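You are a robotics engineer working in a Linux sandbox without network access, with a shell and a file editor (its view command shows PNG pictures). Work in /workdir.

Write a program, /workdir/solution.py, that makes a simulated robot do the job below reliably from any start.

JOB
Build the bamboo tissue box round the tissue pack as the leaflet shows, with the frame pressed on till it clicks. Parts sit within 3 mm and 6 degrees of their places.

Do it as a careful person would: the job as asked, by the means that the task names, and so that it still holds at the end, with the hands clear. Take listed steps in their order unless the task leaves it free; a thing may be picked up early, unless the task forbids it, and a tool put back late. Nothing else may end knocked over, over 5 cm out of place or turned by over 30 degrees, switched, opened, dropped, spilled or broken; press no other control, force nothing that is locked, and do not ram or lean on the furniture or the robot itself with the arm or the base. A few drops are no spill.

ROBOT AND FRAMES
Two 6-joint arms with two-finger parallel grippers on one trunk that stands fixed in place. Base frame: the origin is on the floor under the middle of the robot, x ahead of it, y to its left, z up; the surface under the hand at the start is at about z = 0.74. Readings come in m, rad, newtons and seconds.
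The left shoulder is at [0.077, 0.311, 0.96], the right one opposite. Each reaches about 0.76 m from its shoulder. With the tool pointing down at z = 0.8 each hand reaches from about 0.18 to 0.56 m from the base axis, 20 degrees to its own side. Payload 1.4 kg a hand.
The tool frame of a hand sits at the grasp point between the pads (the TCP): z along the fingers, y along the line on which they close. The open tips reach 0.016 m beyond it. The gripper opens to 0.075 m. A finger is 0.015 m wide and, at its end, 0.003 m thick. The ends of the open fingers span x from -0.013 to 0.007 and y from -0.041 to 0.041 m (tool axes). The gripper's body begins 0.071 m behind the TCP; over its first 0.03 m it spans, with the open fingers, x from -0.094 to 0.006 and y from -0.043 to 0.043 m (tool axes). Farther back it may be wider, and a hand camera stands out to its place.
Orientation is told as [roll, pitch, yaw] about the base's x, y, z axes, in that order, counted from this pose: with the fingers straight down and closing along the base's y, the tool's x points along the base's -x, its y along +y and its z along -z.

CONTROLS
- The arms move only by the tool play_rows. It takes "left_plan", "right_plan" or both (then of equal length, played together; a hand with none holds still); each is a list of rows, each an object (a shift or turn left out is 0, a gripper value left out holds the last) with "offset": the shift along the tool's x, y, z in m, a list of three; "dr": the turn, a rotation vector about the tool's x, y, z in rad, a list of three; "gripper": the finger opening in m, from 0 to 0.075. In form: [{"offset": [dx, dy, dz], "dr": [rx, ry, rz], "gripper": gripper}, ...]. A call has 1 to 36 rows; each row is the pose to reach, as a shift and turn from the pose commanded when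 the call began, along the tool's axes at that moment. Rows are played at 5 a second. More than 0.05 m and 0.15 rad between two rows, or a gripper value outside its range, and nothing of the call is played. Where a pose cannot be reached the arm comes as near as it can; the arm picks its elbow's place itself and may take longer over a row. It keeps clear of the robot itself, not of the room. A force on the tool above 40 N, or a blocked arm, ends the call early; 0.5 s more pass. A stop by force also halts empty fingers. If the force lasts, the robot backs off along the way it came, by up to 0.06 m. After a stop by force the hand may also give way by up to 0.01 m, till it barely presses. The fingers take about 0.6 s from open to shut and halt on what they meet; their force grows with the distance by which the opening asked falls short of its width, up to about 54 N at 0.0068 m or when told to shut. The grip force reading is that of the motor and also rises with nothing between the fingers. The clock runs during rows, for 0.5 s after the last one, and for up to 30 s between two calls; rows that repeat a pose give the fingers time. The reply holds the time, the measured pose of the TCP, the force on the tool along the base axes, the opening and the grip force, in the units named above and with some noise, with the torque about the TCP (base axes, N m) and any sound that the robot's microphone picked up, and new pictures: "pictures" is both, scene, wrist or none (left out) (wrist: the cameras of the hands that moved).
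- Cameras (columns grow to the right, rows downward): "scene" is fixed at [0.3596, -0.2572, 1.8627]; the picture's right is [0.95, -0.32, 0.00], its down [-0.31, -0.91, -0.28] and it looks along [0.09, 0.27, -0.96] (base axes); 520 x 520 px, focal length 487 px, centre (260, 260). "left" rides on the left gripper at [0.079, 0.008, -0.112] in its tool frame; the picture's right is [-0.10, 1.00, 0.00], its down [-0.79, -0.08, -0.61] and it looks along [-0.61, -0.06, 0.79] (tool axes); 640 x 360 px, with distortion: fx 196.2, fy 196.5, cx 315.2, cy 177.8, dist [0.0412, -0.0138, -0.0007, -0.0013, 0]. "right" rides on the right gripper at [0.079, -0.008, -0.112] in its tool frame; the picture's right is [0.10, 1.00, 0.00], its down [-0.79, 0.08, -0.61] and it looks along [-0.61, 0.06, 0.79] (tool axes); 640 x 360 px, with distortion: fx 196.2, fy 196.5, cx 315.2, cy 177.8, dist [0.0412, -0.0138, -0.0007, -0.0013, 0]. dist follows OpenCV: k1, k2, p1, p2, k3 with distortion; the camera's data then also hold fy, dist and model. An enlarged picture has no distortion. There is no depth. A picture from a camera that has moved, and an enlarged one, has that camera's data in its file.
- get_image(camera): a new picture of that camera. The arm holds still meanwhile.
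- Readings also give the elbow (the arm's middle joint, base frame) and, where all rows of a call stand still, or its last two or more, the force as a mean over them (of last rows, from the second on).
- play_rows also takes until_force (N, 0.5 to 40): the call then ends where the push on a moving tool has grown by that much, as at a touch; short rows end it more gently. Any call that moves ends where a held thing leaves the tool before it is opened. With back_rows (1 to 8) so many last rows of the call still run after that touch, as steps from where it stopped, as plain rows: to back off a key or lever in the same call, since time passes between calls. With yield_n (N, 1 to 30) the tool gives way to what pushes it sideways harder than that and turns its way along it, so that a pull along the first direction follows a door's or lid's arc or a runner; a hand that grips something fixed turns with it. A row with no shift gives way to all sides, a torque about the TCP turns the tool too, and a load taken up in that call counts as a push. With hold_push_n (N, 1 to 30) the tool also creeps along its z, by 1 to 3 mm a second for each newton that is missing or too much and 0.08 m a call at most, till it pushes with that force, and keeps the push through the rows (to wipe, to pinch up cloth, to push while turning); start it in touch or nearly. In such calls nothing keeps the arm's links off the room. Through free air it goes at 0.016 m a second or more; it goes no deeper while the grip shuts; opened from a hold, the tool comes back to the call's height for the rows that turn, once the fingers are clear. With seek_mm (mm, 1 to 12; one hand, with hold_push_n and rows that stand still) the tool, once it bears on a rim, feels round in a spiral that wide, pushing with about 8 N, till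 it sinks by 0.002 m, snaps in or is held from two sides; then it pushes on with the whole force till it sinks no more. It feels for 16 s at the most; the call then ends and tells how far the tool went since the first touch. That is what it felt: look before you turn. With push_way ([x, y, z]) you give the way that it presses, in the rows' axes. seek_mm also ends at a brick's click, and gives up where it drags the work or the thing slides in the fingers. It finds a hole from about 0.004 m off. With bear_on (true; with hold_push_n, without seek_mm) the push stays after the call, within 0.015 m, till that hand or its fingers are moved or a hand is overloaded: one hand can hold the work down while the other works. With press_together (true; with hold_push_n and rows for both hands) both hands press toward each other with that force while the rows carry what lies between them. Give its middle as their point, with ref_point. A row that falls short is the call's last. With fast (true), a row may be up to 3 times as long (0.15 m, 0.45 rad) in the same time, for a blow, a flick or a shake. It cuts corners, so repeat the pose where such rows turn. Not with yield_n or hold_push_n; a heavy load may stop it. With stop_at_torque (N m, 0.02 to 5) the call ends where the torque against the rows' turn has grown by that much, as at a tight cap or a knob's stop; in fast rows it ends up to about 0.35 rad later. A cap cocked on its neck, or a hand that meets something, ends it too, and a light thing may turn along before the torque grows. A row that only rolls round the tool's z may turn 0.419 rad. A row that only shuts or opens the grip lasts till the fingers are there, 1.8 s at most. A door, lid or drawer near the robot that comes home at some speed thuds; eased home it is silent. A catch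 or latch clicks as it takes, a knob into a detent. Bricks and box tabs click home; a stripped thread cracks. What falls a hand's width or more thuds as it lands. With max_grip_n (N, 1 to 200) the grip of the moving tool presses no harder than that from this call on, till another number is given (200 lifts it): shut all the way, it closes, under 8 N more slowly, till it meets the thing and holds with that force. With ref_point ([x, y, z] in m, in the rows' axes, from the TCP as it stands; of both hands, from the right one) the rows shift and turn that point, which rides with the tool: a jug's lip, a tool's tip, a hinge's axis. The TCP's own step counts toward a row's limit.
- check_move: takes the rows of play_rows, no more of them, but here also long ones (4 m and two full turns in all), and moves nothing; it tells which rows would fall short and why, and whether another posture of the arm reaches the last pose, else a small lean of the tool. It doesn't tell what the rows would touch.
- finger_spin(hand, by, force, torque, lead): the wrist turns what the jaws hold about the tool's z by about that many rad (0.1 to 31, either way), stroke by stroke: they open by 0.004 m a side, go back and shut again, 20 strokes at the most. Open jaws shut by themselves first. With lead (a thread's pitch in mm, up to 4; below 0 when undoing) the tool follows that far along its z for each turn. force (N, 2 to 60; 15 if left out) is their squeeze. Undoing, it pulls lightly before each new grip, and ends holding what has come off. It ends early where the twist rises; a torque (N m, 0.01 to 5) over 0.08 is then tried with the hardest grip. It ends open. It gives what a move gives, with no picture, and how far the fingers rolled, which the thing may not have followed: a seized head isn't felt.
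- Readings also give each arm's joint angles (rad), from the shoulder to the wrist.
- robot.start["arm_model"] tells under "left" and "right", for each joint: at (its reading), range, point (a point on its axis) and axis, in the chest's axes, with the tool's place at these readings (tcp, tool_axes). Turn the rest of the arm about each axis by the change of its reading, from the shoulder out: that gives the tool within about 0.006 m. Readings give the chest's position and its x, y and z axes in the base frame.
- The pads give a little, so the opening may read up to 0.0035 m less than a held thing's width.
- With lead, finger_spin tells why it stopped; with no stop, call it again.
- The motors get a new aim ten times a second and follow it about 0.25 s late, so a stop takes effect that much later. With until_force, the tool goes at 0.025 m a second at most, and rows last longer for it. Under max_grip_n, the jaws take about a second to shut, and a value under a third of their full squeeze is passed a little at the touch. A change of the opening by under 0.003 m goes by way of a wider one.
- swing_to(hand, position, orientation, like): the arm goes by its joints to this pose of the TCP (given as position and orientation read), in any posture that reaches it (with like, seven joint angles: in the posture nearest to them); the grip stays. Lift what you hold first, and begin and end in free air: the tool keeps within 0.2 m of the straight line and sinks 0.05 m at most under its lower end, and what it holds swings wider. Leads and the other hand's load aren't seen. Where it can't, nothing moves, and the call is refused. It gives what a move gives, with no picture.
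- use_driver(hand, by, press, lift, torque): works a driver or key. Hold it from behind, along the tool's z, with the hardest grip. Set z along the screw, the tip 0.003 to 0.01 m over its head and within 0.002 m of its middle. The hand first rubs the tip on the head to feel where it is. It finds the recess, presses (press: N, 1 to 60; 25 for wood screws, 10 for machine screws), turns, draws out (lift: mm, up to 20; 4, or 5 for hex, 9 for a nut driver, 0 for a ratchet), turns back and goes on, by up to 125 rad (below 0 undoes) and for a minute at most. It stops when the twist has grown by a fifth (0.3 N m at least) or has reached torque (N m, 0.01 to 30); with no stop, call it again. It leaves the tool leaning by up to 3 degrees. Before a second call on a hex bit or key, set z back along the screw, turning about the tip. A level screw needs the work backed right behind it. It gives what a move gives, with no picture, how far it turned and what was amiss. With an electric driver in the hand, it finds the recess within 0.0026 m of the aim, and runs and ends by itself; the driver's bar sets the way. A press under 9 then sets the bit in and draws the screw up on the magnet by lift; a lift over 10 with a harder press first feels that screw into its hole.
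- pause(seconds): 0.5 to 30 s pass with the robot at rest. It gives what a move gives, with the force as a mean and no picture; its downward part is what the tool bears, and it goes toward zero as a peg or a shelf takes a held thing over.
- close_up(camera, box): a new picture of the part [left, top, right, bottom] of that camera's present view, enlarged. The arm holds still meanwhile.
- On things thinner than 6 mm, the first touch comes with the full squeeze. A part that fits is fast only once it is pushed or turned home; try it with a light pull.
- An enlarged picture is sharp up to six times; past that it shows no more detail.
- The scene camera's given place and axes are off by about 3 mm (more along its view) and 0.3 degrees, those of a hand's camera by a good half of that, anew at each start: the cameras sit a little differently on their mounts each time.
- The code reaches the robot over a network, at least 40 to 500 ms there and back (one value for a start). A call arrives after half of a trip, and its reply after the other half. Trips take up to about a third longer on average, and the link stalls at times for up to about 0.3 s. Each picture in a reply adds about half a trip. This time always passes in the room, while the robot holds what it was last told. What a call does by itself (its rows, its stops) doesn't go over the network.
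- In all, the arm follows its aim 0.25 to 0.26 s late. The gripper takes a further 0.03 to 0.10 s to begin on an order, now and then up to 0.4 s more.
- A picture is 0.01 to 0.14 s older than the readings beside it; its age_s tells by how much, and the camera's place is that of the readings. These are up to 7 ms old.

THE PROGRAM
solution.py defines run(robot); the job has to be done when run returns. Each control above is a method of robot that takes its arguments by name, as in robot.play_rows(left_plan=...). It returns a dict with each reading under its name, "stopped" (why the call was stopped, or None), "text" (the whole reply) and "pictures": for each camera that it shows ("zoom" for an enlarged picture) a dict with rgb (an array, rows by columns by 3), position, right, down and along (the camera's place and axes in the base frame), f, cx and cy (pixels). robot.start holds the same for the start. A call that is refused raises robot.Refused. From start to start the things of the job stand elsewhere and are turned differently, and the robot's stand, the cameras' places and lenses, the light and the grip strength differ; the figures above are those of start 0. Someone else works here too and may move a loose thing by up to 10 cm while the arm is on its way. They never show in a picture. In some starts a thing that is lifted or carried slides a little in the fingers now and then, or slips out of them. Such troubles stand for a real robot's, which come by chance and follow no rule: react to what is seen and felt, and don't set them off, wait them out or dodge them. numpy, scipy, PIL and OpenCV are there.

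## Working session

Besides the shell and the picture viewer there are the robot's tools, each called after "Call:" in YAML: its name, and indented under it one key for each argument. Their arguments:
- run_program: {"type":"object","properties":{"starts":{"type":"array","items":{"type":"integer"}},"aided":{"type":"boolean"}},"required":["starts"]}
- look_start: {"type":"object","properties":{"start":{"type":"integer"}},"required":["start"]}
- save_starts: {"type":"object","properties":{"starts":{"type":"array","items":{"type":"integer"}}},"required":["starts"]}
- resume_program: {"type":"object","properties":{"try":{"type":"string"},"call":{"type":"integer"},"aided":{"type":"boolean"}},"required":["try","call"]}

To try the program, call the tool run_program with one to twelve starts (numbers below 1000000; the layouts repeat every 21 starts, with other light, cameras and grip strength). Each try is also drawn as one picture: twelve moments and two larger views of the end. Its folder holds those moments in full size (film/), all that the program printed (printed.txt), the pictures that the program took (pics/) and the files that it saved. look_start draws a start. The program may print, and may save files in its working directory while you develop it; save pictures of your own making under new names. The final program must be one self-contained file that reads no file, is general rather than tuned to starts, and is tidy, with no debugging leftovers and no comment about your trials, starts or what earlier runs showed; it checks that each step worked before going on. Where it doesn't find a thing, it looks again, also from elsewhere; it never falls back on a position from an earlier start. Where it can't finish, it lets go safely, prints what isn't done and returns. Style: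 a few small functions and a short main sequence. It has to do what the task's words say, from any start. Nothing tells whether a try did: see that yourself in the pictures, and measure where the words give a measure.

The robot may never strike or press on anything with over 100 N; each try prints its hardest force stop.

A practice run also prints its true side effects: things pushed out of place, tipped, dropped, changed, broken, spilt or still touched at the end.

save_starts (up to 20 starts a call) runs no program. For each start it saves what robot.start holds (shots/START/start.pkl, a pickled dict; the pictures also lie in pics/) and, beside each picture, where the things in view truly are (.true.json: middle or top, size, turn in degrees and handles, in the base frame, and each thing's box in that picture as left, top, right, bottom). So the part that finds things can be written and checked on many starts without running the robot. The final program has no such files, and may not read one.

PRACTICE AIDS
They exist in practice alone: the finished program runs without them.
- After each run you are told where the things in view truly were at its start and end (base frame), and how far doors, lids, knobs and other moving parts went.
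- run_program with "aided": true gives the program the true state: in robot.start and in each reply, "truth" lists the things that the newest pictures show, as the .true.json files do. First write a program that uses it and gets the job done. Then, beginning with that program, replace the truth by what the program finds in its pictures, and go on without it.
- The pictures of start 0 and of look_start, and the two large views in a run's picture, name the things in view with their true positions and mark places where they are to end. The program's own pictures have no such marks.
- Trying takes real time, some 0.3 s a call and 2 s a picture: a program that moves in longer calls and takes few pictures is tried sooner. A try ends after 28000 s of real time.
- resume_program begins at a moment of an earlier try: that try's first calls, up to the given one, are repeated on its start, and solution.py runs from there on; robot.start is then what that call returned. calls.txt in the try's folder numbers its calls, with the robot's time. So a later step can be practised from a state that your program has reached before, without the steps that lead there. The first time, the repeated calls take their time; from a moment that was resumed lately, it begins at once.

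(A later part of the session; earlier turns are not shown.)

```bash
cd /workdir; for s in 1 9 7; do echo == $s; grep -v "^    #\|search\|grooves\|  look\|fingers" runs/009_start$s/out.txt | cut -c1-170 | grep -v "^  File\|^    [a-z~]" ; done
```

```text
== 1
[]
lid 0.03 0 0.9 2
pressed [ 4.7 -1.4 -3.5 -0.2 -1.8 -0. ] [-0.98  0.09  3.14]
dragged [-29.3   3.  -11.4   0.2  -0.6  -0.1] [ 2.26 -0.34 -2.7 ]
MOVED lid 0.03 0 0.9 True [-0.9 -3.3 -0.  -0.  -0.  -0.2] along 0.00047514833197015254
lid 0 0 0.9 2
pressed [-0.   0.3 -6.6  0.1  0.1  0.1] [-3.96  0.52  1.82]
dragged [-26.9   3.   -5.   -0.1  -0.9  -0.2] [ 3.37 -0.07 -0.48]
MOVED lid 0 0 0.9 True [-10.6   0.7  -0.   -0.   -0.   -1.4] along 0.010592921898719973
lid 0.03 0.65 0 2
pressed [ 5.4 -0.8 -1.6 -0.3 -1.4 -0.1] [-2.48 -0.17  7.02]
dragged [-14.8   1.1  -1.2  -0.5  -3.9  -0.2] [ 4.77 -0.77  2.31]
MOVED lid 0.03 0.65 0 True [-8.7  2.7 -0.   0.  -0.  -1.5] along 0.008911358185458356
pack 0.012 0 0.9 2
pressed [ 6.1  1.9 -1.6  0.4 -2.   0.1] [-4.4  -1.15  3.2 ]
dragged [-21.6  -5.9  -1.4   0.8  -2.5   0.1] [3.43 1.01 1.29]
MOVED pack 0.012 0 0.9 True [-2.5 -1.4  0.  -0.   0.   0.4] along 0.0027627574933875047
pack 0.012 0.9 0 2
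pressed [ 6.7  2.7 -1.7  0.5 -2.2 -0. ] [-2.7  -1.17  2.88]
dragged [-21.   -7.2  -2.3   0.6  -2.4  -0.1] [1.79 0.78 2.33]
MOVED pack 0.012 0.9 0 False [-14.4  -4.4   0.    0.    0.    0. ] along 0.01500000000000003
pack 0.012 0.6 0 0
plate 0 0 0.9 2
pressed [-0.7 -0.4 -5.9  0.3  0.2 -0.2] [-3.74 -0.04  1.72]
dragged [-28.1  -3.3  -6.    0.3  -0.4  -0.4] [ 3.89  0.34 -1.52]
MOVED plate 0 0 0.9 True [-12.4  -2.1   0.   -0.   -0.   -1.5] along 0.012556813195969596
real 390 cpu 76
== 9
[]
lid 0.03 0 0.9 1
pressed [ 5.  -0.4 -4.7 -0.2 -1.7 -0. ] [-1.65  0.13  3.69]
dragged [-27.4   2.8 -10.6   0.3  -0.4  -0.2] [ 1.07  0.1  -2.56]
MOVED lid 0.03 0 0.9 True [-1.1  0.2  0.   0.  -0.  -0. ] along 0.001149007669069718
lid 0 0 0.9 2
pressed [-0.5  0.5 -7.8 -0.3  0.1 -0.1] [-1.63  0.42  1.9 ]
dragged [-27.7   2.7  -5.4  -0.3  -1.1  -0.2] [ 1.96  0.06 -0.63]
MOVED lid 0 0 0.9 True [-9.2  2.2  0.  -0.   0.   0.4] along 0.009379250373205937
lid 0.03 0.65 0 0
pack 0.012 0 0.9 2
pressed [ 6.6 -0.  -2.1 -0.2 -2.  -0.1] [-2.95  0.45  3.4 ]
dragged [-28.5   3.6  -9.4   0.3  -0.5  -0.2] [ 2.01 -0.22 -0.96]
MOVED pack 0.012 0 0.9 True [-0.6 -0.6  0.  -0.   0.   0.2] along 0.0004919473943693219
pack 0.012 0.9 0 2
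pressed [ 7.2 -1.  -1.  -0.4 -2.8  0. ] [-2.32  0.5   3.75]
dragged [-19.1   1.8  -0.5  -0.3  -3.4  -0. ] [ 3.38 -0.42  2.1 ]
MOVED pack 0.012 0.9 0 False [-14.9   1.5   0.    0.    0.    0. ] along 0.015000000000000027
pack 0.012 0.6 0 0
plate 0 0 0.9 2
pressed [ 0.5 -0.3 -5.8 -0.1  0.3  0.3] [-1.48 -0.64  1.03]
dragged [-28.5  -6.1  -4.9   0.1  -0.3   0.2] [ 2.81  0.32 -0.97]
MOVED plate 0 0 0.9 True [-13.9  -3.1   0.   -0.    0.   -2.2] along 0.014272794256982161
real 347 cpu 77
== 7
[]
lid 0.03 0 0.9 0
lid 0 0 0.9 0
lid 0.03 0.65 0 0
pack 0.012 0 0.9 1
pressed [ 5.4  3.1 -1.5  1.1 -1.8 -0.1] [-2.12 -1.1   3.5 ]
dragged [-19.4  -9.1  -1.3   1.   -2.4  -0. ] [2.11 1.23 1.36]
MOVED pack 0.012 0 0.9 True [-1.  -1.   0.  -0.   0.   0.1] along 0.0013374454663667862
pack 0.012 0.9 0 2
pressed [ 7.4  4.2 -1.   1.2 -2.4 -0.1] [0.03 0.24 3.53]
dragged [-17.4  -8.6  -1.4   1.4  -2.9   0. ] [1.16 0.83 2.66]
MOVED pack 0.012 0.9 0 True [-0.6 -0.4  0.   0.   0.   0.4] along 0.0006711503666185163
pack 0.012 0.6 0 2
pressed [ 6.5  3.6 -1.2  0.8 -1.6 -0.2] [-0.43 -0.1   6.87]
dragged [-14.9  -6.9  -1.1   1.5  -3.   -0.1] [3.55 1.62 4.22]
MOVED pack 0.012 0.6 0 True [-20.8 -10.9   0.    0.    0.   -0.9] along 0.02349067450459729
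plate 0 0 0.9 2
pressed [ 0.1 -0.2 -6.   0.1 -0.   0.1] [-3.07  0.29  1.86]
dragged [-28.3  -1.1  -5.2   0.2  -0.7  -0. ] [ 2.46 -0.04 -0.62]
MOVED plate 0 0 0.9 True [-15.6  -3.    0.    0.   -0.   -1.8] along 0.015711601503411887
real 248 cpu 47
```

```bash
cd /workdir && ls -la . src dev runs | head -120 && wc -l src/* dev/* && cat build.sh
```

```text
.:
total 96
drwxr-xr-x  9 agent agent  4096 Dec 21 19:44 .
drwxr-xr-x 22 root  root   4096 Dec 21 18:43 ..
drwxr-xr-x  2 agent agent  4096 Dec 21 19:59 __pycache__
-rwxr-xr-x  1 agent agent   154 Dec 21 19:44 build.sh
drwxr-xr-x  2 agent agent  4096 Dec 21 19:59 dev
drwxr-xr-x  2 agent agent  4096 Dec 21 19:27 pics
drwxr-xr-x 18 agent agent  4096 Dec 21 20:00 runs
drwxr-xr-x 22 agent agent  4096 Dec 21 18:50 shots
-rw-r--r--  1 agent agent 51776 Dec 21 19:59 solution.py
drwxr-xr-x  2 agent agent  4096 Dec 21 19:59 src
drwxr-xr-x  3 agent agent  4096 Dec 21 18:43 start0
-rw-r--r--  1 agent agent   456 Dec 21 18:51 util.py

dev:
total 656
drwxr-xr-x 2 agent agent   4096 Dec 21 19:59 .
drwxr-xr-x 9 agent agent   4096 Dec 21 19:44 ..
-rw-r--r-- 1 agent agent 539907 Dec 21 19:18 cal1.pkl
-rw-r--r-- 1 agent agent   2115 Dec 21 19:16 cal1.py
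-rw-r--r-- 1 agent agent   2622 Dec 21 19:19 cal2.py
-rw-r--r-- 1 agent agent   1169 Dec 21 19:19 cal3.py
-rw-r--r-- 1 agent agent   1815 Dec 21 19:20 cal4.py
-rw-r--r-- 1 agent agent    470 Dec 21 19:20 cal5.py
-rw-r--r-- 1 agent agent   2277 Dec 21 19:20 cal6.py
-rw-r--r-- 1 agent agent   1623 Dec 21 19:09 col.py
-rw-r--r-- 1 agent agent   2223 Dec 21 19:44 dbg.py
-rw-r--r-- 1 agent agent   4126 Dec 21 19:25 dims.py
-rw-r--r-- 1 agent agent   1355 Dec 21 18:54 e1.py
-rw-r--r-- 1 agent agent   1919 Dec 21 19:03 e2.py
-rw-r--r-- 1 agent agent   1024 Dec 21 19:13 e3.py
-rw-r--r-- 1 agent agent   2238 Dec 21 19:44 e4.py
-rw-r--r-- 1 agent agent   1129 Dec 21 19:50 e5.py
-rw-r--r-- 1 agent agent   1997 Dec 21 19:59 e6.py
-rw-r--r-- 1 agent agent    769 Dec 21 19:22 fing.py
-rw-r--r-- 1 agent agent    457 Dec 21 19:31 fing2.py
-rw-r--r-- 1 agent agent   1155 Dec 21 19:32 fing3.py
-rw-r--r-- 1 agent agent   2552 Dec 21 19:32 fing4.py
-rw-r--r-- 1 agent agent   1305 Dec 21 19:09 gripgeo.py
-rw-r--r-- 1 agent agent   1688 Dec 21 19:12 lib.py
-rw-r--r-- 1 agent agent   1104 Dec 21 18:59 reach.py
-rw-r--r-- 1 agent agent   1148 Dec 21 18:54 rec.py
-rw-r--r-- 1 agent agent   1736 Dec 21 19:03 rec2.py
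-rw-r--r-- 1 agent agent    551 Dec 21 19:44 t_arm.py
-rw-r--r-- 1 agent agent    561 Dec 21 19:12 t_fit.py
-rw-r--r-- 1 agent agent    626 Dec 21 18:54 t_kin.py
-rw-r--r-- 1 agent agent    771 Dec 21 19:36 t_surv.py
-rw-r--r-- 1 agent agent    490 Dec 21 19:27 tab.py

runs:
total 72
drwxr-xr-x 18 agent agent 4096 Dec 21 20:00 .
drwxr-xr-x  9 agent agent 4096 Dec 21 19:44 ..
drwxr-xr-x  4 agent agent 4096 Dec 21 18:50 002_start0
drwxr-xr-x  4 agent agent 4096 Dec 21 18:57 003_start10
drwxr-xr-x  4 agent agent 4096 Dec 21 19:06 004_start10
drwxr-xr-x  4 agent agent 4096 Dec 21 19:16 005_start10
drwxr-xr-x  4 agent agent 4096 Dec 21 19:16 005_start3
drwxr-xr-x  4 agent agent 4096 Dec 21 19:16 005_start7
drwxr-xr-x  4 agent agent 4096 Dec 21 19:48 006_start10
drwxr-xr-x  4 agent agent 4096 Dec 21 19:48 006_start6
drwxr-xr-x  4 agent agent 4096 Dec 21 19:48 006_start9
drwxr-xr-x  4 agent agent 4096 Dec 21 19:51 007_start8
drwxr-xr-x  4 agent agent 4096 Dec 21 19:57 008_start0
drwxr-xr-x  4 agent agent 4096 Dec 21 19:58 008_start6
drwxr-xr-x  4 agent agent 4096 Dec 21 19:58 008_start9
drwxr-xr-x  4 agent agent 4096 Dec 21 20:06 009_start1
drwxr-xr-x  4 agent agent 4096 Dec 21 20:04 009_start7
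drwxr-xr-x  4 agent agent 4096 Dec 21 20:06 009_start9

src:
total 68
drwxr-xr-x 2 agent agent  4096 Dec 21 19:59 .
drwxr-xr-x 9 agent agent  4096 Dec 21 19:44 ..
-rw-r--r-- 1 agent agent  3906 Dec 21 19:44 a_kin.py
-rw-r--r-- 1 agent agent  8916 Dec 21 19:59 b_shapes.py
-rw-r--r-- 1 agent agent 12475 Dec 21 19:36 c_vision.py
-rw-r--r-- 1 agent agent  8682 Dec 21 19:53 d_bench.py
-rw-r--r-- 1 agent agent 13577 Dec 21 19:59 e_arm.py
   115 src/a_kin.py
   204 src/b_shapes.py
   227 src/c_vision.py
   194 src/d_bench.py
   256 src/e_arm.py
  1025 dev/cal1.pkl
    37 dev/cal1.py
    35 dev/cal2.py
    18 dev/cal3.py
    29 dev/cal4.py
     6 dev/cal5.py
    29 dev/cal6.py
    18 dev/col.py
    37 dev/dbg.py
    60 dev/dims.py
    29 dev/e1.py
    30 dev/e2.py
    22 dev/e3.py
    33 dev/e4.py
    11 dev/e5.py
    28 dev/e6.py
    15 dev/fing.py
    13 dev/fing2.py
    23 dev/fing3.py
    53 dev/fing4.py
    19 dev/gripgeo.py
    29 dev/lib.py
    24 dev/reach.py
    28 dev/rec.py
    30 dev/rec2.py
     7 dev/t_arm.py
     7 dev/t_fit.py
    15 dev/t_kin.py
    16 dev/t_surv.py
    10 dev/tab.py
  2732 total
#!/bin/bash
# usage: build.sh [experiment]
cd /workdir; cat src/[a-y]_*.py ${1:-src/z_run.py} dev/dbg.py > solution.py; python3 -m py_compile solution.py
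```

```bash
cd /workdir && cat src/a_kin.py src/b_shapes.py
```

```text
import itertools
import math

import cv2
import numpy as np
from scipy.spatial import ConvexHull
from scipy.spatial.transform import Rotation

# ---------------------------------------------------------------- poses

X, Y, Z = np.eye(3)
DOWN = np.diag([-1.0, 1.0, -1.0])


def rot(vector):
    return cv2.Rodrigues(np.asarray(vector, float))[0]


def rotvec(matrix):
    return Rotation.from_matrix(matrix[:3, :3]).as_rotvec()


def pose(position=(0, 0, 0), matrix=np.eye(3)):
    out = np.eye(4)
    out[:3, :3], out[:3, 3] = matrix, position
    return out


def flat(x, y, z, yaw=0.0):
    return pose((x, y, z), rot(Z * yaw))


def inv(t):
    return pose(-t[:3, :3].T @ t[:3, 3], t[:3, :3].T)


def apply(t, points):
    return np.asarray(points, float) @ t[:3, :3].T + t[:3, 3]


def shifted(t, vector):
    return pose(t[:3, 3] + vector, t[:3, :3])


def gap_between(t, other):
    """The shift and the turn, along the base's axes, that take the other pose to this one."""
    return np.r_[t[:3, 3] - other[:3, 3], rotvec(t[:3, :3] @ other[:3, :3].T)]


def nudged(t, twist):
    return pose(t[:3, 3] + twist[:3], rot(twist[3:]) @ t[:3, :3])


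def between(start, end, pace, turn=0.12):
    """Evenly spaced poses after the start, up to the end."""
    twist = gap_between(end, start)
    count = max(1, math.ceil(np.linalg.norm(twist[:3]) / pace), math.ceil(np.linalg.norm(twist[3:]) / turn))
    return [nudged(start, twist * (k + 1) / count) for k in range(count)]


def yaw_of(t):
    return math.atan2(t[1, 0], t[0, 0])


def wrap(angle, period=2 * math.pi):
    return (angle + period / 2) % period - period / 2


# ---------------------------------------------------------------- arm kinematics

SIDE = {"left": 1.0, "right": -1.0}
SHOULDER = {hand: np.array([0.06, 0.3 * side, 0.96]) for hand, side in SIDE.items()}
UPPER, FORE, FORE_BEND = 0.264, math.hypot(0.245, 0.06), math.atan2(0.06, 0.245)
WRIST, HAND, HAND_OFFSET = 0.074, 0.1663, 0.044
Q_LOW = np.array([-2.583, -1.536, 0.035, -1.536, 0.035, -2.059])
Q_HIGH = np.array([3.019, 2.059, 3.054, 1.536, 3.107, 2.059])


def chain(hand, q):
    """Tool pose, and a point and the axis of each of the six joints."""
    s = SIDE[hand]
    point, frame, points, axes = SHOULDER[hand], np.eye(3), [], []
    steps = ((-s * Z, 0, (0.02, 0, 0)), (Y, 0, (0, 0, UPPER)), (Y, 1, (0.245, 0, 0.06)),
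             (Y, 1, (0, 0, -WRIST)), (s * X, 1, (0, 0, 0)), (s * Z, 0, (-HAND_OFFSET, 0, -HAND)))
    for angle, (axis, square, link) in zip(q, steps):
        points.append(point)
        axes.append(frame @ axis)
        frame = frame @ rot(axis * (angle - square * math.pi / 2))
        point = point + frame @ link
    return pose(point, frame @ DOWN), np.array(points), np.array(axes)


def forward(hand, q):
    return chain(hand, q)[0]


def inverse(hand, tool):
    """Joint angles for a tool pose, and by how much the arm is then short of its full stretch."""
    s = SIDE[hand]
    wrist = tool[:3, 3] - HAND_OFFSET * tool[:3, 0] - HAND * tool[:3, 2] - SHOULDER[hand]
    heading = math.atan2(wrist[1], wrist[0])
    c, n = math.cos(heading), math.sin(heading)
    local = np.array([[c, n, 0], [-n, c, 0], [0, 0, 1]]) @ tool[:3, :3]
    pitch = math.atan2(-local[0, 2], -local[2, 2])
    lean = math.asin(min(1.0, max(-1.0, local[1, 2])))
    roll = yaw_of(rot(-X * lean) @ rot(-Y * pitch) @ local @ DOWN)
    out = math.hypot(wrist[0], wrist[1]) - 0.02 + WRIST * math.sin(pitch)
    up = wrist[2] + WRIST * math.cos(pitch)
    span = math.hypot(out, up)
    cosine = (span ** 2 - UPPER ** 2 - FORE ** 2) / (2 * UPPER * FORE)
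    bend = math.acos(min(1.0, max(-1.0, cosine)))
    q2 = math.atan2(out, up) - math.atan2(FORE * math.sin(bend), UPPER + FORE * math.cos(bend))
    q3 = bend + FORE_BEND
    q = np.array([-s * heading, q2, q3, wrap(pitch - q2 - q3 + math.pi), s * lean + math.pi / 2, s * roll])
    return q, UPPER + FORE - span


# ---------------------------------------------------------------- shapes of the kit (drawn in mm)

TABLE = 0.74
GREEN, WOOD, WHITE, GREY = range(4)


def rectangle(length, width, x=0.0, y=0.0):
    return np.array([(1, -1), (1, 1), (-1, 1), (-1, -1)]) * (length / 2, width / 2) + (x, y)


def oval(length, width, x=0.0, y=0.0, sides=24):
    angles = np.arange(sides) * 2 * math.pi / sides
    return np.c_[np.cos(angles) * length / 2 + x, np.sin(angles) * width / 2 + y]


class Shape:
    """Points along the edges of a part, for finding it, and convex solids, for what it hides or hits."""

    def __init__(self, colour=WOOD):
        self.colour, self.solids, self.corners = colour, [], []
        self.edges = np.zeros((0, 14))

    def edge(self, start, end, face, other, smooth=False):
        start, end = np.array(start) / 1000, np.array(end) / 1000
        length = np.linalg.norm(end - start)
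        count = max(1, round(length / (0.002 if length < 0.03 else 0.004)))
        points = start + np.outer((np.arange(count) + 0.5) / count, end - start)
        rest = np.r_[(end - start) / length, face, other, length / count, smooth]
        self.edges = np.vstack([self.edges, np.c_[points, np.tile(rest, (count, 1))]])
        return self

    def prism(self, outline, low, high, hole=False, top=True, foot=True, upright=True):
        after = np.roll(outline, -1, axis=0)
        along = after - outline
        normals = np.c_[along[:, 1], -along[:, 0], np.zeros(len(along))] / np.linalg.norm(along, axis=1)[:, None]
        normals = -normals if hole else normals
        for a, b, normal, before in zip(outline, after, normals, np.roll(normals, 1, axis=0)):
            if top:
                self.edge((*a, high), (*b, high), normal, Z)
            if foot:
                self.edge((*a, low), (*b, low), normal, normal if hole else -Z)
            if upright and not hole:
                self.edge((*a, low), (*a, high), normal, before, smooth=normal @ before > 0.8)
        return self

    def hull(self, points):
        points = np.array(points) / 1000
        self.solids.append(np.unique(ConvexHull(points).equations.round(6), axis=0))
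        self.corners.append(points)
        return self

    def solid(self, outline, low, high):
        return self.hull([(*p, z) for p in outline for z in (low, high)])

    def block(self, outline, low, high, **edges):
        return self.prism(outline, low, high, **edges).solid(outline, low, high)

    def ring(self, outer, inner, low, high):
        """Solids round an opening, both outlines having the same number of corners."""
        for k in range(len(outer)):
            self.solid([outer[k - 1], outer[k], inner[k], inner[k - 1]], low, high)
        return self


CORNERS = np.array([(-64, -49), (64, -49), (64, 49), (-64, 49)])
STAND_PLACES, RACK_PLACES = (-82.5, -27.5, 27.5, 82.5), (-63, -21, 21, 63)


def make_board():
    shape = Shape().block(rectangle(150, 120), 0, 14)
    for x, y in CORNERS:
        shape.prism(rectangle(10.7, 10.7, x, y), 4, 14, hole=True, foot=False)
    for y in (-33, 33):
        shape.block(rectangle(70, 6, 0, y), 14, 22, foot=False)
    return shape


def make_post():
    """Origin under the shoulder; the grooves face +x and +y."""
    outline = np.array([(-10, -10), (10, -10), (10, -2.7), (3.5, -2.7), (3.5, 2.7), (10, 2.7), (10, 10), (2.7, 10),
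                        (2.7, 3.5), (-2.7, 3.5), (-2.7, 10), (-10, 10)])
    shape = Shape().prism(outline, 0, 75, foot=False, upright=False).block(rectangle(20, 20), 0, 75, top=False)
    for side in (-2.7, 2.7):
        shape.edge((10, side, 0), (10, side, 75), X, X).edge((side, 10, 0), (side, 10, 75), Y, Y)
    shape.block(rectangle(10, 10), -10, 0, top=False)
    return shape.prism(oval(8, 8, sides=12), 75, 81, foot=False, top=False).solid(oval(8, 8, sides=6), 75, 83)


def make_stand():
    shape = Shape().block(rectangle(220, 50), 0, 18)
    for x in STAND_PLACES:
        shape.prism(rectangle(10.6, 10.6, x), 8, 18, hole=True, foot=False)
    return shape


def make_rack():
    shape = Shape().block(rectangle(132, 160), 0, 20)
    for y in RACK_PLACES:
        shape.prism(rectangle(122, 5.6, 0, y), 6, 20, hole=True, foot=False)
    return shape


def make_slotted(length, width, low, high, slot):
    shape = Shape().prism(rectangle(length, width), low, high).prism(oval(*slot), 0, high, hole=True)
    outer = np.array([(1, 0), (1, 1), (0, 1), (-1, 1), (-1, 0), (-1, -1), (0, -1), (1, -1)]) * (length / 2, width / 2)
    return shape.ring(outer, oval(*slot, sides=8) * 1.05, low, high)


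def make_pack():
    """It is rounded and green along its foot, so only its white silhouette and the oval on top are looked for."""
    def rounded(length, width):
        return np.array([corner - np.sign(corner) * cut for k, corner in enumerate(rectangle(length, width))
                         for cut in ((2, 0), (0, 2))[::(-1) ** k]])
    shape, waist, top = Shape(WHITE), rounded(104, 58), rounded(100, 54)
    along = np.roll(waist, -1, axis=0) - waist
    normals = np.c_[along[:, 1], -along[:, 0], np.zeros(8)] / np.linalg.norm(along, axis=1)[:, None]
    for k in range(8):
        (a, b), (c, d), normal = waist[[k - 1, k]], top[[k - 1, k]], normals[k - 1]
        shape.edge((*c, 50), (*d, 50), Z, normal + Z, True).edge((*a, 48), (*b, 48), normal, normal + Z, True)
        shape.edge((*b, 2), (*b, 48), normal, normals[k], True)
        if abs(normal[0]) > 0.9:
            shape.edge((*a, 2), (*b, 2), normal, -Z, True)
    shape.prism(oval(62.4, 20.9), 50, 50, hole=True, foot=False)
    return shape.hull([(*p, z) for outline, z in ((top, 0), (waist, 2), (waist, 48), (top, 50)) for p in outline])


def make_frame():
    outer, inner = rectangle(150, 120), rectangle(108, 78)
    shape = Shape().prism(outer, 0, 12).prism(inner, 0, 12, hole=True).ring(outer, inner, 0, 12)
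    for x, y in CORNERS:
        shape.prism(oval(9.7, 9.7, x, y, 12), 0, 12, hole=True, foot=False)
    return shape


SHAPES = {
    "board": make_board(), "post": make_post(), "stand": make_stand(), "rack": make_rack(), "frame": make_frame(),
    "short": Shape().block(rectangle(87, 4), 0, 74), "long": Shape().block(rectangle(117, 4), 0, 74),
    "pack": make_pack(),
    "plate": make_slotted(100, 56, 0, 10, (64, 28)), "lid": make_slotted(122, 92, 8, 14, (64, 28)),
}


TIP = 0.0156
FINGER = ((14.2, -5, 2.8), (-4, -20.6, 6), (-12, -31, 9), (-36, -62, 21), (-47, -96, 25), (-75, -96, 25))


def make_finger(side):
    """From the finger's sections: how far along the tool, where its back edge lies, and how thick it is."""
    shape = Shape(GREY)
    for pair in zip(FINGER, FINGER[1:]):
        shape.hull([(x, side * y, z) for z, back, thick in pair for x in (6.5, back) for y in (0, thick)])
    (tip, back, thick), (root, wide, thicker) = FINGER[:2]
    rim = np.array([(wide, 0, root), (back, 0, tip), (6.5, 0, tip), (6.5, thick, tip), (6.5, thicker, root)]) * (1, side, 1)
    for start, end in zip(rim, rim[1:]):
        shape.edge(start, end, X, -Z)
    return shape


FINGERS = {side: make_finger(side) for side in (-1, 1)}
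PALM = Shape(GREY).solid(rectangle(104, 88, -44), -88, -56).solid(oval(60, 60, -44, sides=8), -200, -88)


class Body:
    """A part at a pose; its base is the part that it stands in or on."""

    def __init__(self, kind, at, base=None, shape=None):
        self.kind, self.pose, self.base, self.shape = kind, at, base, shape or SHAPES[kind]

    def solids(self):
        return [apply(self.pose, corners) for corners in self.shape.corners]

    def points(self):
        return np.vstack(self.solids())


def gripper(tool, gap):
    fingers = [Body("finger", tool @ pose(Y * side * gap / 2), shape=FINGERS[side]) for side in (-1, 1)]
    return fingers + [Body("palm", tool, shape=PALM)]


def lattice(low, high, spacing):
    """Points on the faces of a box."""
    axes = [np.linspace(a, b, math.ceil((b - a) / spacing) + 1) for a, b in zip(low, high)]
    points = np.array(list(itertools.product(*axes)))
    return points[((points == low) | (points == high)).any(axis=1)] / 1000


def make_blade():
    heights, backs, thicknesses = np.array(FINGER[::-1]).T
    levels = (TIP * 1000, 8, 2, -4, -10, -16, -23, -30, -36, -42, -47, -56)
    return np.vstack([lattice((np.interp(z, heights, backs), 0, z), (6.5, np.interp(z, heights, thicknesses), z), 8) for z in levels])


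BLADE = make_blade()
HOUSING = np.vstack([lattice((-96, -44, -110), (8, 44, -56), 15), lattice((-74, -30, -190), (-14, 30, -125), 15),
                     lattice((-5, -10, -128), (74, 10, -116), 15), lattice((74, -20, -132), (98, 20, -108), 15)])
LINK = 0.04 * np.array([(0, 0, -1)] + [(0.8 * math.cos(a), 0.8 * math.sin(a), -0.6) for a in np.arange(8) * math.pi / 4])


def blades(gap):
    """Points on the two fingers, in the tool's frame."""
    return np.vstack([(BLADE + Y * gap / 2) * (1, side, 1) for side in (-1, 1)])
```

```bash
cd /workdir && cat src/c_vision.py src/d_bench.py
```

```text
# ---------------------------------------------------------------- pictures


def ramp(value, low, high):
    return np.clip((value - low) / (high - low), 0, 1)


def sample(image, pixels):
    grid = np.ascontiguousarray(pixels.reshape(-1, pixels.shape[-2], 2), np.float32)
    out = cv2.remap(image, grid, None, cv2.INTER_LINEAR, borderMode=cv2.BORDER_REPLICATE)
    return out.reshape(pixels.shape[:-1] + image.shape[2:])


def table_colour(rgb):
    pixels = rgb[::4, ::4].reshape(-1, 3).astype(float)
    green = (pixels[:, 1] > 1.1 * pixels[:, 0]) & (pixels[:, 1] > 1.07 * pixels[:, 2]) & (pixels[:, 1] > 30)
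    return np.median(pixels[green], axis=0) if green.mean() > 0.03 else np.array([95.0, 116.0, 96.0])


class View:
    """A picture with its camera, and how much each pixel looks like table, wood, white or gripper."""

    def __init__(self, picture, camera=None):
        self.rgb, self.f, self.centre = picture["rgb"], picture["f"], np.array([picture["cx"], picture["cy"]]) - 0.5
        self.camera = camera_pose(picture) if camera is None else camera
        self.size = np.array(self.rgb.shape[1::-1])
        self.smooth = cv2.GaussianBlur(self.rgb.astype(np.float32), (0, 0), 0.7)
        self.tint = np.log((self.smooth + 3) / (table_colour(self.rgb) + 3)).astype(np.float32)
        red, green, blue = self.tint.transpose(2, 0, 1)
        wood = ramp(red - blue, 0.14, 0.3)
        table = ramp(green - (red + blue) / 2, -0.13, -0.07) * (1 - wood)
        white = (1 - wood) * ramp(blue, 0.1, 0.35) * (1 - table * ramp(blue, 0.6, 0.4))
        self.colours = np.dstack([table * (1 - white), wood, white, (1 - wood) * (1 - table) * (1 - white)]).astype(np.float32)

    def project(self, points):
        local = (points - self.camera[:3, 3]) @ self.camera[:3, :3]
        return self.centre + self.f * local[..., :2] / np.maximum(local[..., 2:], 1e-3)

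    def rays(self, pixels):
        return np.c_[(pixels - self.centre) / self.f, np.ones(len(pixels))] @ self.camera[:3, :3].T

    def slopes(self, points):
        """Pixels moved per metre moved, for each point."""
        local = (points - self.camera[:3, 3]) @ self.camera[:3, :3]
        axes = self.camera[:3, :3].T
        return self.f * (axes[:2] - local[:, :2, None] / local[:, 2:, None] * axes[2]) / local[:, 2:, None]

    def inside(self, pixels, border=3):
        return ((pixels > border) & (pixels < self.size - 1 - border)).all(axis=-1)


def camera_pose(picture):
    axes = np.c_[picture["right"], picture["down"], picture["along"]]
    return pose(picture["position"], Rotation.from_matrix(axes).as_matrix())


def cast(origin, rays, bodies):
    """How far along each ray the first body lies, and that body's colour."""
    nearest, colour = np.full(len(rays), np.inf), np.full(len(rays), GREEN)
    for body in bodies:
        start, ways = apply(inv(body.pose), origin), rays @ body.pose[:3, :3]
        for planes in body.shape.solids:
            speed = ways @ planes[:, :3].T + 1e-12
            reach = -(planes[:, :3] @ start + planes[:, 3] + 0.0001) / speed
            enter = np.where(speed < 0, reach, -np.inf).max(axis=1)
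            hit = (enter < np.where(speed > 0, reach, np.inf).min(axis=1)) & (enter > 0) & (enter < nearest)
            nearest[hit], colour[hit] = enter[hit], body.shape.colour
    return nearest, colour


class Outline:
    """The points on the bodies' edges that a camera should see, with the colour due on either side."""

    def __init__(self, view, bodies):
        eye = view.camera[:3, 3]
        rows = []
        for index, body in enumerate(bodies):
            edges = body.shape.edges
            towards = apply(inv(body.pose), eye) - edges[:, :3]
            towards /= np.linalg.norm(towards, axis=1)[:, None]
            one, other = (towards * edges[:, 6:9]).sum(axis=1), (towards * edges[:, 9:12]).sum(axis=1)
            edges = edges[np.where(edges[:, 13] > 0, one * other < 0, np.maximum(one, other) > 0.02)]
            rows.append(np.c_[apply(body.pose, edges[:, :3]), edges[:, 3:6] @ body.pose[:3, :3].T, edges[:, 12],
                              np.full(len(edges), index)])
        rows = np.vstack(rows)
        rows = rows[((rows[:, :3] - eye) @ view.camera[:3, 2] > 0.03) & view.inside(view.project(rows[:, :3]))]
        sight = rows[:, :3] - eye
        rows = rows[cast(eye, sight, bodies)[0] > 1 - 0.002 / np.linalg.norm(sight, axis=1)]
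        pixels = view.project(rows[:, :3])
        along = np.einsum("nij,nj->ni", view.slopes(rows[:, :3]), rows[:, 3:6]) * rows[:, 6:7]
        spacing = np.linalg.norm(along, axis=1) + 1e-9
        along /= spacing[:, None]
        normals = along[:, ::-1] * (-1, 1)
        sides = np.stack([cast(eye, view.rays(pixels + s * normals), bodies)[1] for s in (-2.5, 2.5)], axis=1)
        own = np.array([body.shape.colour for body in bodies])[rows[:, 7].astype(int)]
        keep = np.where(own == GREY, (sides == GREEN).sum(axis=1) == 1, (sides != GREY).all(axis=1) & (sides != GREEN).any(axis=1))
        self.points, self.owner, self.sides = rows[keep, :3], rows[keep, 7].astype(int), sides[keep]
        self.along, self.normals = along[keep], normals[keep]
        self.weights = np.minimum(spacing[keep] / 6, 1) * np.where(self.sides[:, 0] == self.sides[:, 1], 0.6, 1)


def edge_candidates(view, outline, pixels, reach):
    """Offsets of the picture's edges across each outline point, and how well each of them fits it."""
    steps = np.arange(-reach - 3, reach + 4)
    lines = pixels[:, None] + steps[:, None] * outline.normals[:, None]
    profile = sum(sample(view.smooth, lines + shift * outline.along[:, None]) for shift in (-1.5, 0, 1.5)) / 3
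    change = np.linalg.norm(profile[:, 2:] - profile[:, :-2], axis=2)
    before, peak, after = change[:, 1:-3], change[:, 2:-2], change[:, 3:-1]
    offsets = steps[3:-3] + np.clip((after - before) / (2 * (2 * peak - before - after) + 1e-6), -0.5, 0.5)
    strength = ramp(peak / (profile[:, 3:-3].sum(axis=2) / 3 + 20), 0.035, 0.14) * (peak >= before) * (peak > after)
    colours, rows = sample(view.colours, lines), np.arange(len(pixels))
    low, high = colours[rows, :, outline.sides[:, 0]], colours[rows, :, outline.sides[:, 1]]
    match = np.maximum(low[:, :-6], low[:, 1:-5]) * np.maximum(high[:, 6:], high[:, 5:-1])
    return offsets, strength * (0.08 + 0.92 * match) * view.inside(pixels)[:, None]


class Freedom:
    """A way in which some bodies may lie off their assumed place: a spread of shifts and turns about a frame."""

    def __init__(self, bodies, frame, spread):
        spread = np.asarray(spread, float)
        self.bodies, self.frame = bodies, frame
        self.spread = spread if spread.ndim == 2 else np.diag(spread)[:, spread > 0]

    def motion(self, amount):
        twist = self.spread @ amount
        return self.frame @ pose(twist[:3], rot(twist[3:])) @ inv(self.frame)

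    def rates(self, points):
        axes = self.frame[:3, :3]
        turns = np.cross((axes @ self.spread[3:]).T, (points - self.frame[:3, 3])[:, None])
        return axes @ self.spread[:3] + turns.transpose(0, 2, 1)


class Fit:
    """Moves bodies within their freedoms till their edges lie on those of the picture."""

    def __init__(self, view, bodies, freedoms):
        self.view, self.bodies, self.freedoms = view, bodies, freedoms
        self.cuts = np.cumsum([0] + [f.spread.shape[1] for f in freedoms])
        self.amount, self.score = np.zeros(self.cuts[-1]), 0.0
        self.information = np.eye(len(self.amount))
        self.look_from(self.amount)
        if len(self.outline.points) > 8:
            trials = [self.refine(start, scales) for start, scales in self.starts()]
            best = max(trials, key=lambda trial: trial[1])[0]
            self.look_from(best)
            if len(self.outline.points) > 8:
                self.amount, self.score = self.refine(best, (1.5, 1, 0.8, 0.7, 0.7))

    def motions(self, amount=None):
        amount = self.amount if amount is None else amount
        return [f.motion(amount[a:b]) for f, a, b in zip(self.freedoms, self.cuts, self.cuts[1:])]

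    def moved(self, amount):
        """The whole motion of each body; freedoms that are listed later act first."""
        out = [np.eye(4) for _ in self.bodies]
        for freedom, motion in zip(self.freedoms, self.motions(amount)):
            out = [t @ motion if body in freedom.bodies else t for t, body in zip(out, self.bodies)]
        return np.array(out)

    def pose_of(self, body):
        return self.moved(self.amount)[self.bodies.index(body)] @ body.pose

    def look_from(self, amount):
        moved = self.moved(amount)
        line = self.outline = Outline(self.view, [Body(b.kind, t @ b.pose, shape=b.shape) for t, b in zip(moved, self.bodies)])
        back = np.linalg.inv(moved)[line.owner]
        self.rest = np.einsum("nij,nj->ni", back[:, :3, :3], line.points) + back[:, :3, 3]
        rates = [f.rates(self.rest) * np.array([b in f.bodies for b in self.bodies])[line.owner, None, None]
                 for f in self.freedoms]
        self.rates = self.view.slopes(line.points) @ np.concatenate(rates, axis=2)
        self.found = np.zeros(len(line.points))

    def pixels(self, amount):
        moved = self.moved(amount)[self.outline.owner]
        return self.view.project(np.einsum("nij,nj->ni", moved[:, :3, :3], self.rest) + moved[:, :3, 3])

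    def starts(self):
        """Guesses to refine: the assumed place and, if that is vague, the places where the colours agree best."""
        line = self.outline
        vague = np.percentile(np.linalg.norm(np.einsum("ni,nik->nk", line.normals, self.rates), axis=1), 75)
        out = [(self.amount, (3, 2, 1.5, 1))]
        border = np.flatnonzero(line.sides[:, 0] != line.sides[:, 1])
        if vague < 2 or len(border) < 10:
            return out
        border = border[::max(1, len(border) // 200)]
        random, pixels = np.random.default_rng(0), self.pixels(self.amount)[border]
        guesses, step = np.zeros((1, len(self.amount))), 1.3 * (np.abs(self.rates[border]).max(axis=(0, 1)) > vague / 4)
        for blur in (vague / 3, vague / 6, vague / 12):
            colours = cv2.GaussianBlur(self.view.colours, (0, 0), max(1.0, blur))
            guesses = guesses[random.integers(len(guesses), size=1500)] + step * random.normal(size=(1500, len(self.amount)))
            moved = pixels + np.einsum("nik,gk->gni", self.rates[border], guesses)
            apart = max(2.0, blur) * line.normals[border]
            change = sample(colours, moved + apart) - sample(colours, moved - apart)
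            rows = np.arange(len(border))
            agree = (change[:, rows, line.sides[border, 1]] - change[:, rows, line.sides[border, 0]]) @ line.weights[border]
            order = np.argsort(0.3 * (guesses ** 2).sum(axis=1) - agree)
            guesses, step = guesses[order[:25]], step / 3.5
        return out + [(guess, (4, 3, 2, 1.5, 1)) for guess in guesses[[0, 4, 12]]]

    def refine(self, amount, scales):
        line = self.outline
        rates = np.einsum("ni,nik->nk", line.normals, self.rates)
        for scale in scales:
            offsets, fits = edge_candidates(self.view, line, self.pixels(amount), int(2.5 * scale) + 1)
            start = amount
            for _ in range(4):
                near = fits * np.exp(-0.5 * ((offsets - (rates @ (amount - start))[:, None]) / scale) ** 2)
                total = near.sum(axis=1)
                weights = line.weights * total / (total + 0.15) / max(scale, 1) ** 2
                wanted = (near * offsets).sum(axis=1) / (total + 1e-9)
                self.information = (rates.T * weights) @ rates + np.eye(len(amount))
                amount = start + np.linalg.solve(self.information, rates.T @ (weights * wanted) - start)
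        self.found = np.minimum(2 * (fits * np.exp(-0.5 * ((offsets - (rates @ (amount - start))[:, None]) / 1.2) ** 2)).max(axis=1), 1)
        return amount, line.weights @ self.found - 0.5 * amount @ amount

    def seen(self, *bodies):
        """How much of these bodies' edges is in view."""
        return self.outline.weights[np.isin(self.outline.owner, [self.bodies.index(b) for b in bodies])].sum()

    def support(self, *bodies):
        """The share of these bodies' edges in view that was found."""
        mine = np.isin(self.outline.owner, [self.bodies.index(b) for b in bodies])
        return self.outline.weights[mine] @ self.found[mine] / (self.seen(*bodies) + 2)


# ---------------------------------------------------------------- what lies where on the table

NEAR_CORNER, FAR_CORNER = np.array([0.1, -0.76]), np.array([0.96, 0.76])
CELL = 0.002
GRID = tuple(((FAR_CORNER - NEAR_CORNER) / CELL).round().astype(int))
SLACK = {"post": (0.3, 0.3, 0, 5, 5, 25), "short": (1.5, 0.5, 0, 20, 0, 5), "long": (1, 0.5, 0, 20, 0, 5)}
LOOSE = ("frame", "lid", "stand", "rack", "board", "plate", "pack")


class Trouble(Exception):
    """A step did not go as planned."""


def cells(points):
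    return np.clip(((points[..., :2] - NEAR_CORNER) / CELL).round().astype(int), 0, np.array(GRID) - 1)


def paint(image, indices, value):
    cv2.fillConvexPoly(image, cv2.convexHull(indices[:, ::-1].astype(np.int32)), value)


def grown(image, width):
    size = 2 * round(width / CELL) + 1
    return cv2.dilate(image, cv2.getStructuringElement(cv2.MORPH_ELLIPSE, (size, size)))


def slack(body):
    """How far a body may lie from where it was last seen: shifts and turns along its own axes."""
    return np.array(SLACK.get(body.kind, (1.2, 1.2, 0, 0, 0, 12))) / 1000


def as_packed(kind, at):
    """A thing as it comes with the kit, with the parts that stand in it."""
    body = Body(kind, at)
    if kind == "stand":
        return [body] + [Body("post", at @ flat(x / 1000, 0, 0.018), body) for x in STAND_PLACES]
    if kind == "rack":
        kinds = ("short", "short", "long", "long")
        return [body] + [Body(k, at @ flat(0, y / 1000, 0.006), body) for k, y in zip(kinds, RACK_PLACES)]
    return [body]


def moved_to(group, at):
    motion = at @ inv(group[0].pose)
    return [Body(body.kind, motion @ body.pose) for body in group]


def shadow(view, points):
    """Where the camera sees these points against the table."""
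    eye = view.camera[:3, 3]
    return eye + (points - eye) * (TABLE - eye[2]) / (points[:, 2:] - eye[2])


def plan_view(view):
    """The picture's colours, laid out on the table's grid."""
    spots = np.dstack([*(np.indices(GRID) * CELL + NEAR_CORNER[:, None, None]), np.full(GRID, TABLE)])
    pixels = view.project(spots)
    return sample(view.colours, pixels) * view.inside(pixels, 0)[..., None].astype(np.float32)


def likely_poses(view, colours, group, count=3):
    """The poses at which the group's silhouette best matches the plan view."""
    start, half = group[0].pose, 80
    contrast = np.maximum(colours[..., WOOD], colours[..., WHITE] * (len(group) > 1)) - colours[..., GREEN]
    if group[0].shape.colour == WHITE:
        contrast = colours[..., WHITE] - colours[..., GREEN]
    found = []
    for yaw in np.arange(0, math.pi, math.pi / 24):
        at = pose(start[:3, 3], rot(Z * yaw) @ start[:3, :3])
        inner = np.zeros((2 * half + 1,) * 2, np.float32)
        for body in moved_to(group, at):
            for solid in body.solids():
                paint(inner, ((shadow(view, solid) - at[:3, 3])[:, :2] / CELL).round() + half, 1)
        rim = grown(inner, 0.008) - inner
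        score = cv2.filter2D(contrast, -1, inner / inner.sum() - rim / rim.sum(), borderType=cv2.BORDER_CONSTANT)
        for _ in range(count):
            cell = np.array(np.unravel_index(score.argmax(), GRID))
            found.append((score.max(), pose((*(cell * CELL + NEAR_CORNER), at[2, 3]), at[:3, :3])))
            cv2.circle(score, (int(cell[1]), int(cell[0])), 25, -9, -1)
    best = []
    for score, at in sorted(found, key=lambda pair: -pair[0]):
        if score > 0.6 and len(best) < count and all(np.linalg.norm(at[:3, 3] - other[:3, 3]) > 0.04 for other in best):
            best.append(at)
    return best


def box_round(pixels, size, least, aspect=1.0):
    """A part of a picture that holds these pixels, to be enlarged."""
    low, high = np.clip(pixels.min(axis=0), 0, size), np.clip(pixels.max(axis=0), 0, size)
    extent = np.minimum(max(least, *((high - low) * (1, aspect))) / np.array([1, aspect]), size)
    corner = np.clip((low + high - extent) / 2, 0, size - extent)
    return [int(v) for v in (*corner, *(corner + extent))]


def fit_group(view, group, others, shift, turn):
    """Fits a thing and what stands in it to a picture; gives the share of its edges found, and its parts' poses."""
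    whole = Freedom(group, pose(group[0].pose[:3, 3]), (shift, shift, 0, 0, 0, turn))
    fit = Fit(view, group + others, [whole] + [Freedom([body], body.pose, slack(body)) for body in group[1:]])
    return fit.support(*group), [fit.pose_of(body) for body in group]


class Relief:
    """The heights of some bodies over the table's grid, with a narrow and with a wide margin round them."""

    def __init__(self, bodies):
        heights = np.full(GRID, TABLE, np.float32)
        for solid in sorted((solid for body in bodies for solid in body.solids()), key=lambda s: s[:, 2].max()):
            paint(heights, cells(solid), float(solid[:, 2].max()))
        self.narrow, self.wide = grown(heights, 0.002), grown(heights, 0.008) + 0.005

    def clears(self, points, wide=False):
        rows, columns = cells(points).T
        return bool((points[:, 2] > (self.wide if wide else self.narrow)[rows, columns]).all())


class Bench:
    """The things on the table, as last seen."""

    def __init__(self, robot):
        self.robot, self.bodies, self.table = robot, [], None

    def all(self, *kinds):
        return [body for body in self.bodies if body.kind in kinds]

    def group(self, body):
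        return [body] + [other for other in self.bodies if other.base is body]

    def without(self, *bodies):
        return [body for body in self.bodies if body not in bodies]

    def shift(self, body, at):
        motion = at @ inv(body.pose)
        for member in self.group(body):
            member.pose = motion @ member.pose

    def close_up(self, view, group):
        box = box_round(view.project(np.vstack([body.points() for body in group])), view.size, 0)
        box = box_round(np.reshape(box, (2, 2)) + ((-8,), (8,)), view.size, 88)
        return View(self.robot.close_up(camera="scene", box=box)["pictures"]["zoom"])

    def search(self, view, colours, group):
        """Looks for a group all over the table; gives the close-up in which it was found, or None."""
        others, trials = self.without(*group), []
        quarters = {"rack": (0, 2, 1, 3), "board": (0, 1)}.get(group[0].kind, (0,))
        for at, quarter in itertools.product(likely_poses(view, colours, group), quarters):
            trials.append(fit_group(view, moved_to(group, at @ flat(0, 0, 0, quarter * math.pi / 2)), others, 0.006, 0.08))
            if trials[-1][0] > 0.8 and (quarter or len(group) == 1 or len(quarters) == 1):
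                break
        for _, poses in sorted(trials, key=lambda trial: -trial[0])[:2]:
            guess = moved_to(group, poses[0])
            near = self.close_up(view, guess)
            support, poses = fit_group(near, guess, others, 0.003, 0.04)
            print("search", group[0].kind, round(_, 2), round(support, 2))  # DEBUG
            if support > 0.68:
                for body, at in zip(group, poses):
                    body.pose = at
                return near
        return None

    def survey(self):
        """Finds, with the fixed camera, what is not yet known or has been moved; gives the kinds still missing."""
        view = View(self.robot.get_image(camera="scene")["pictures"]["scene"])
        colours, missing = plan_view(view), []
        for kind in LOOSE:
            known = self.all(kind)
            if known and known[0].base:
                continue
            group = self.group(known[0]) if known else as_packed(kind, flat(0.5, 0, TABLE))
            near = self.search(view, colours, group)
            if near is None:
                missing.append(kind)
                continue
            if not known:
                self.bodies += group
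            for body in group:
                for solid in body.solids():
                    paint(colours, cells(shadow(view, solid)), (0, 0, 0, 1))
            if kind == "stand":
                for post in group[1:]:
                    post.pose = find_grooves(near, post, self.without(post))
        return missing


def find_grooves(view, post, others):
    """Of the four ways in which a post can stand, the one that the picture shows."""
    scores = []
    for quarter in range(4):
        guess = Body("post", post.pose @ flat(0, 0, 0, quarter * math.pi / 2))
        fit = Fit(view, [guess] + others, [Freedom([guess], guess.pose, slack(guess) / 2)])
        scores.append((fit.support(guess), fit.pose_of(guess)))
    print("grooves", np.round([s[0] for s in scores], 2))  # DEBUG
    return max(scores, key=lambda pair: pair[0])[1]
```

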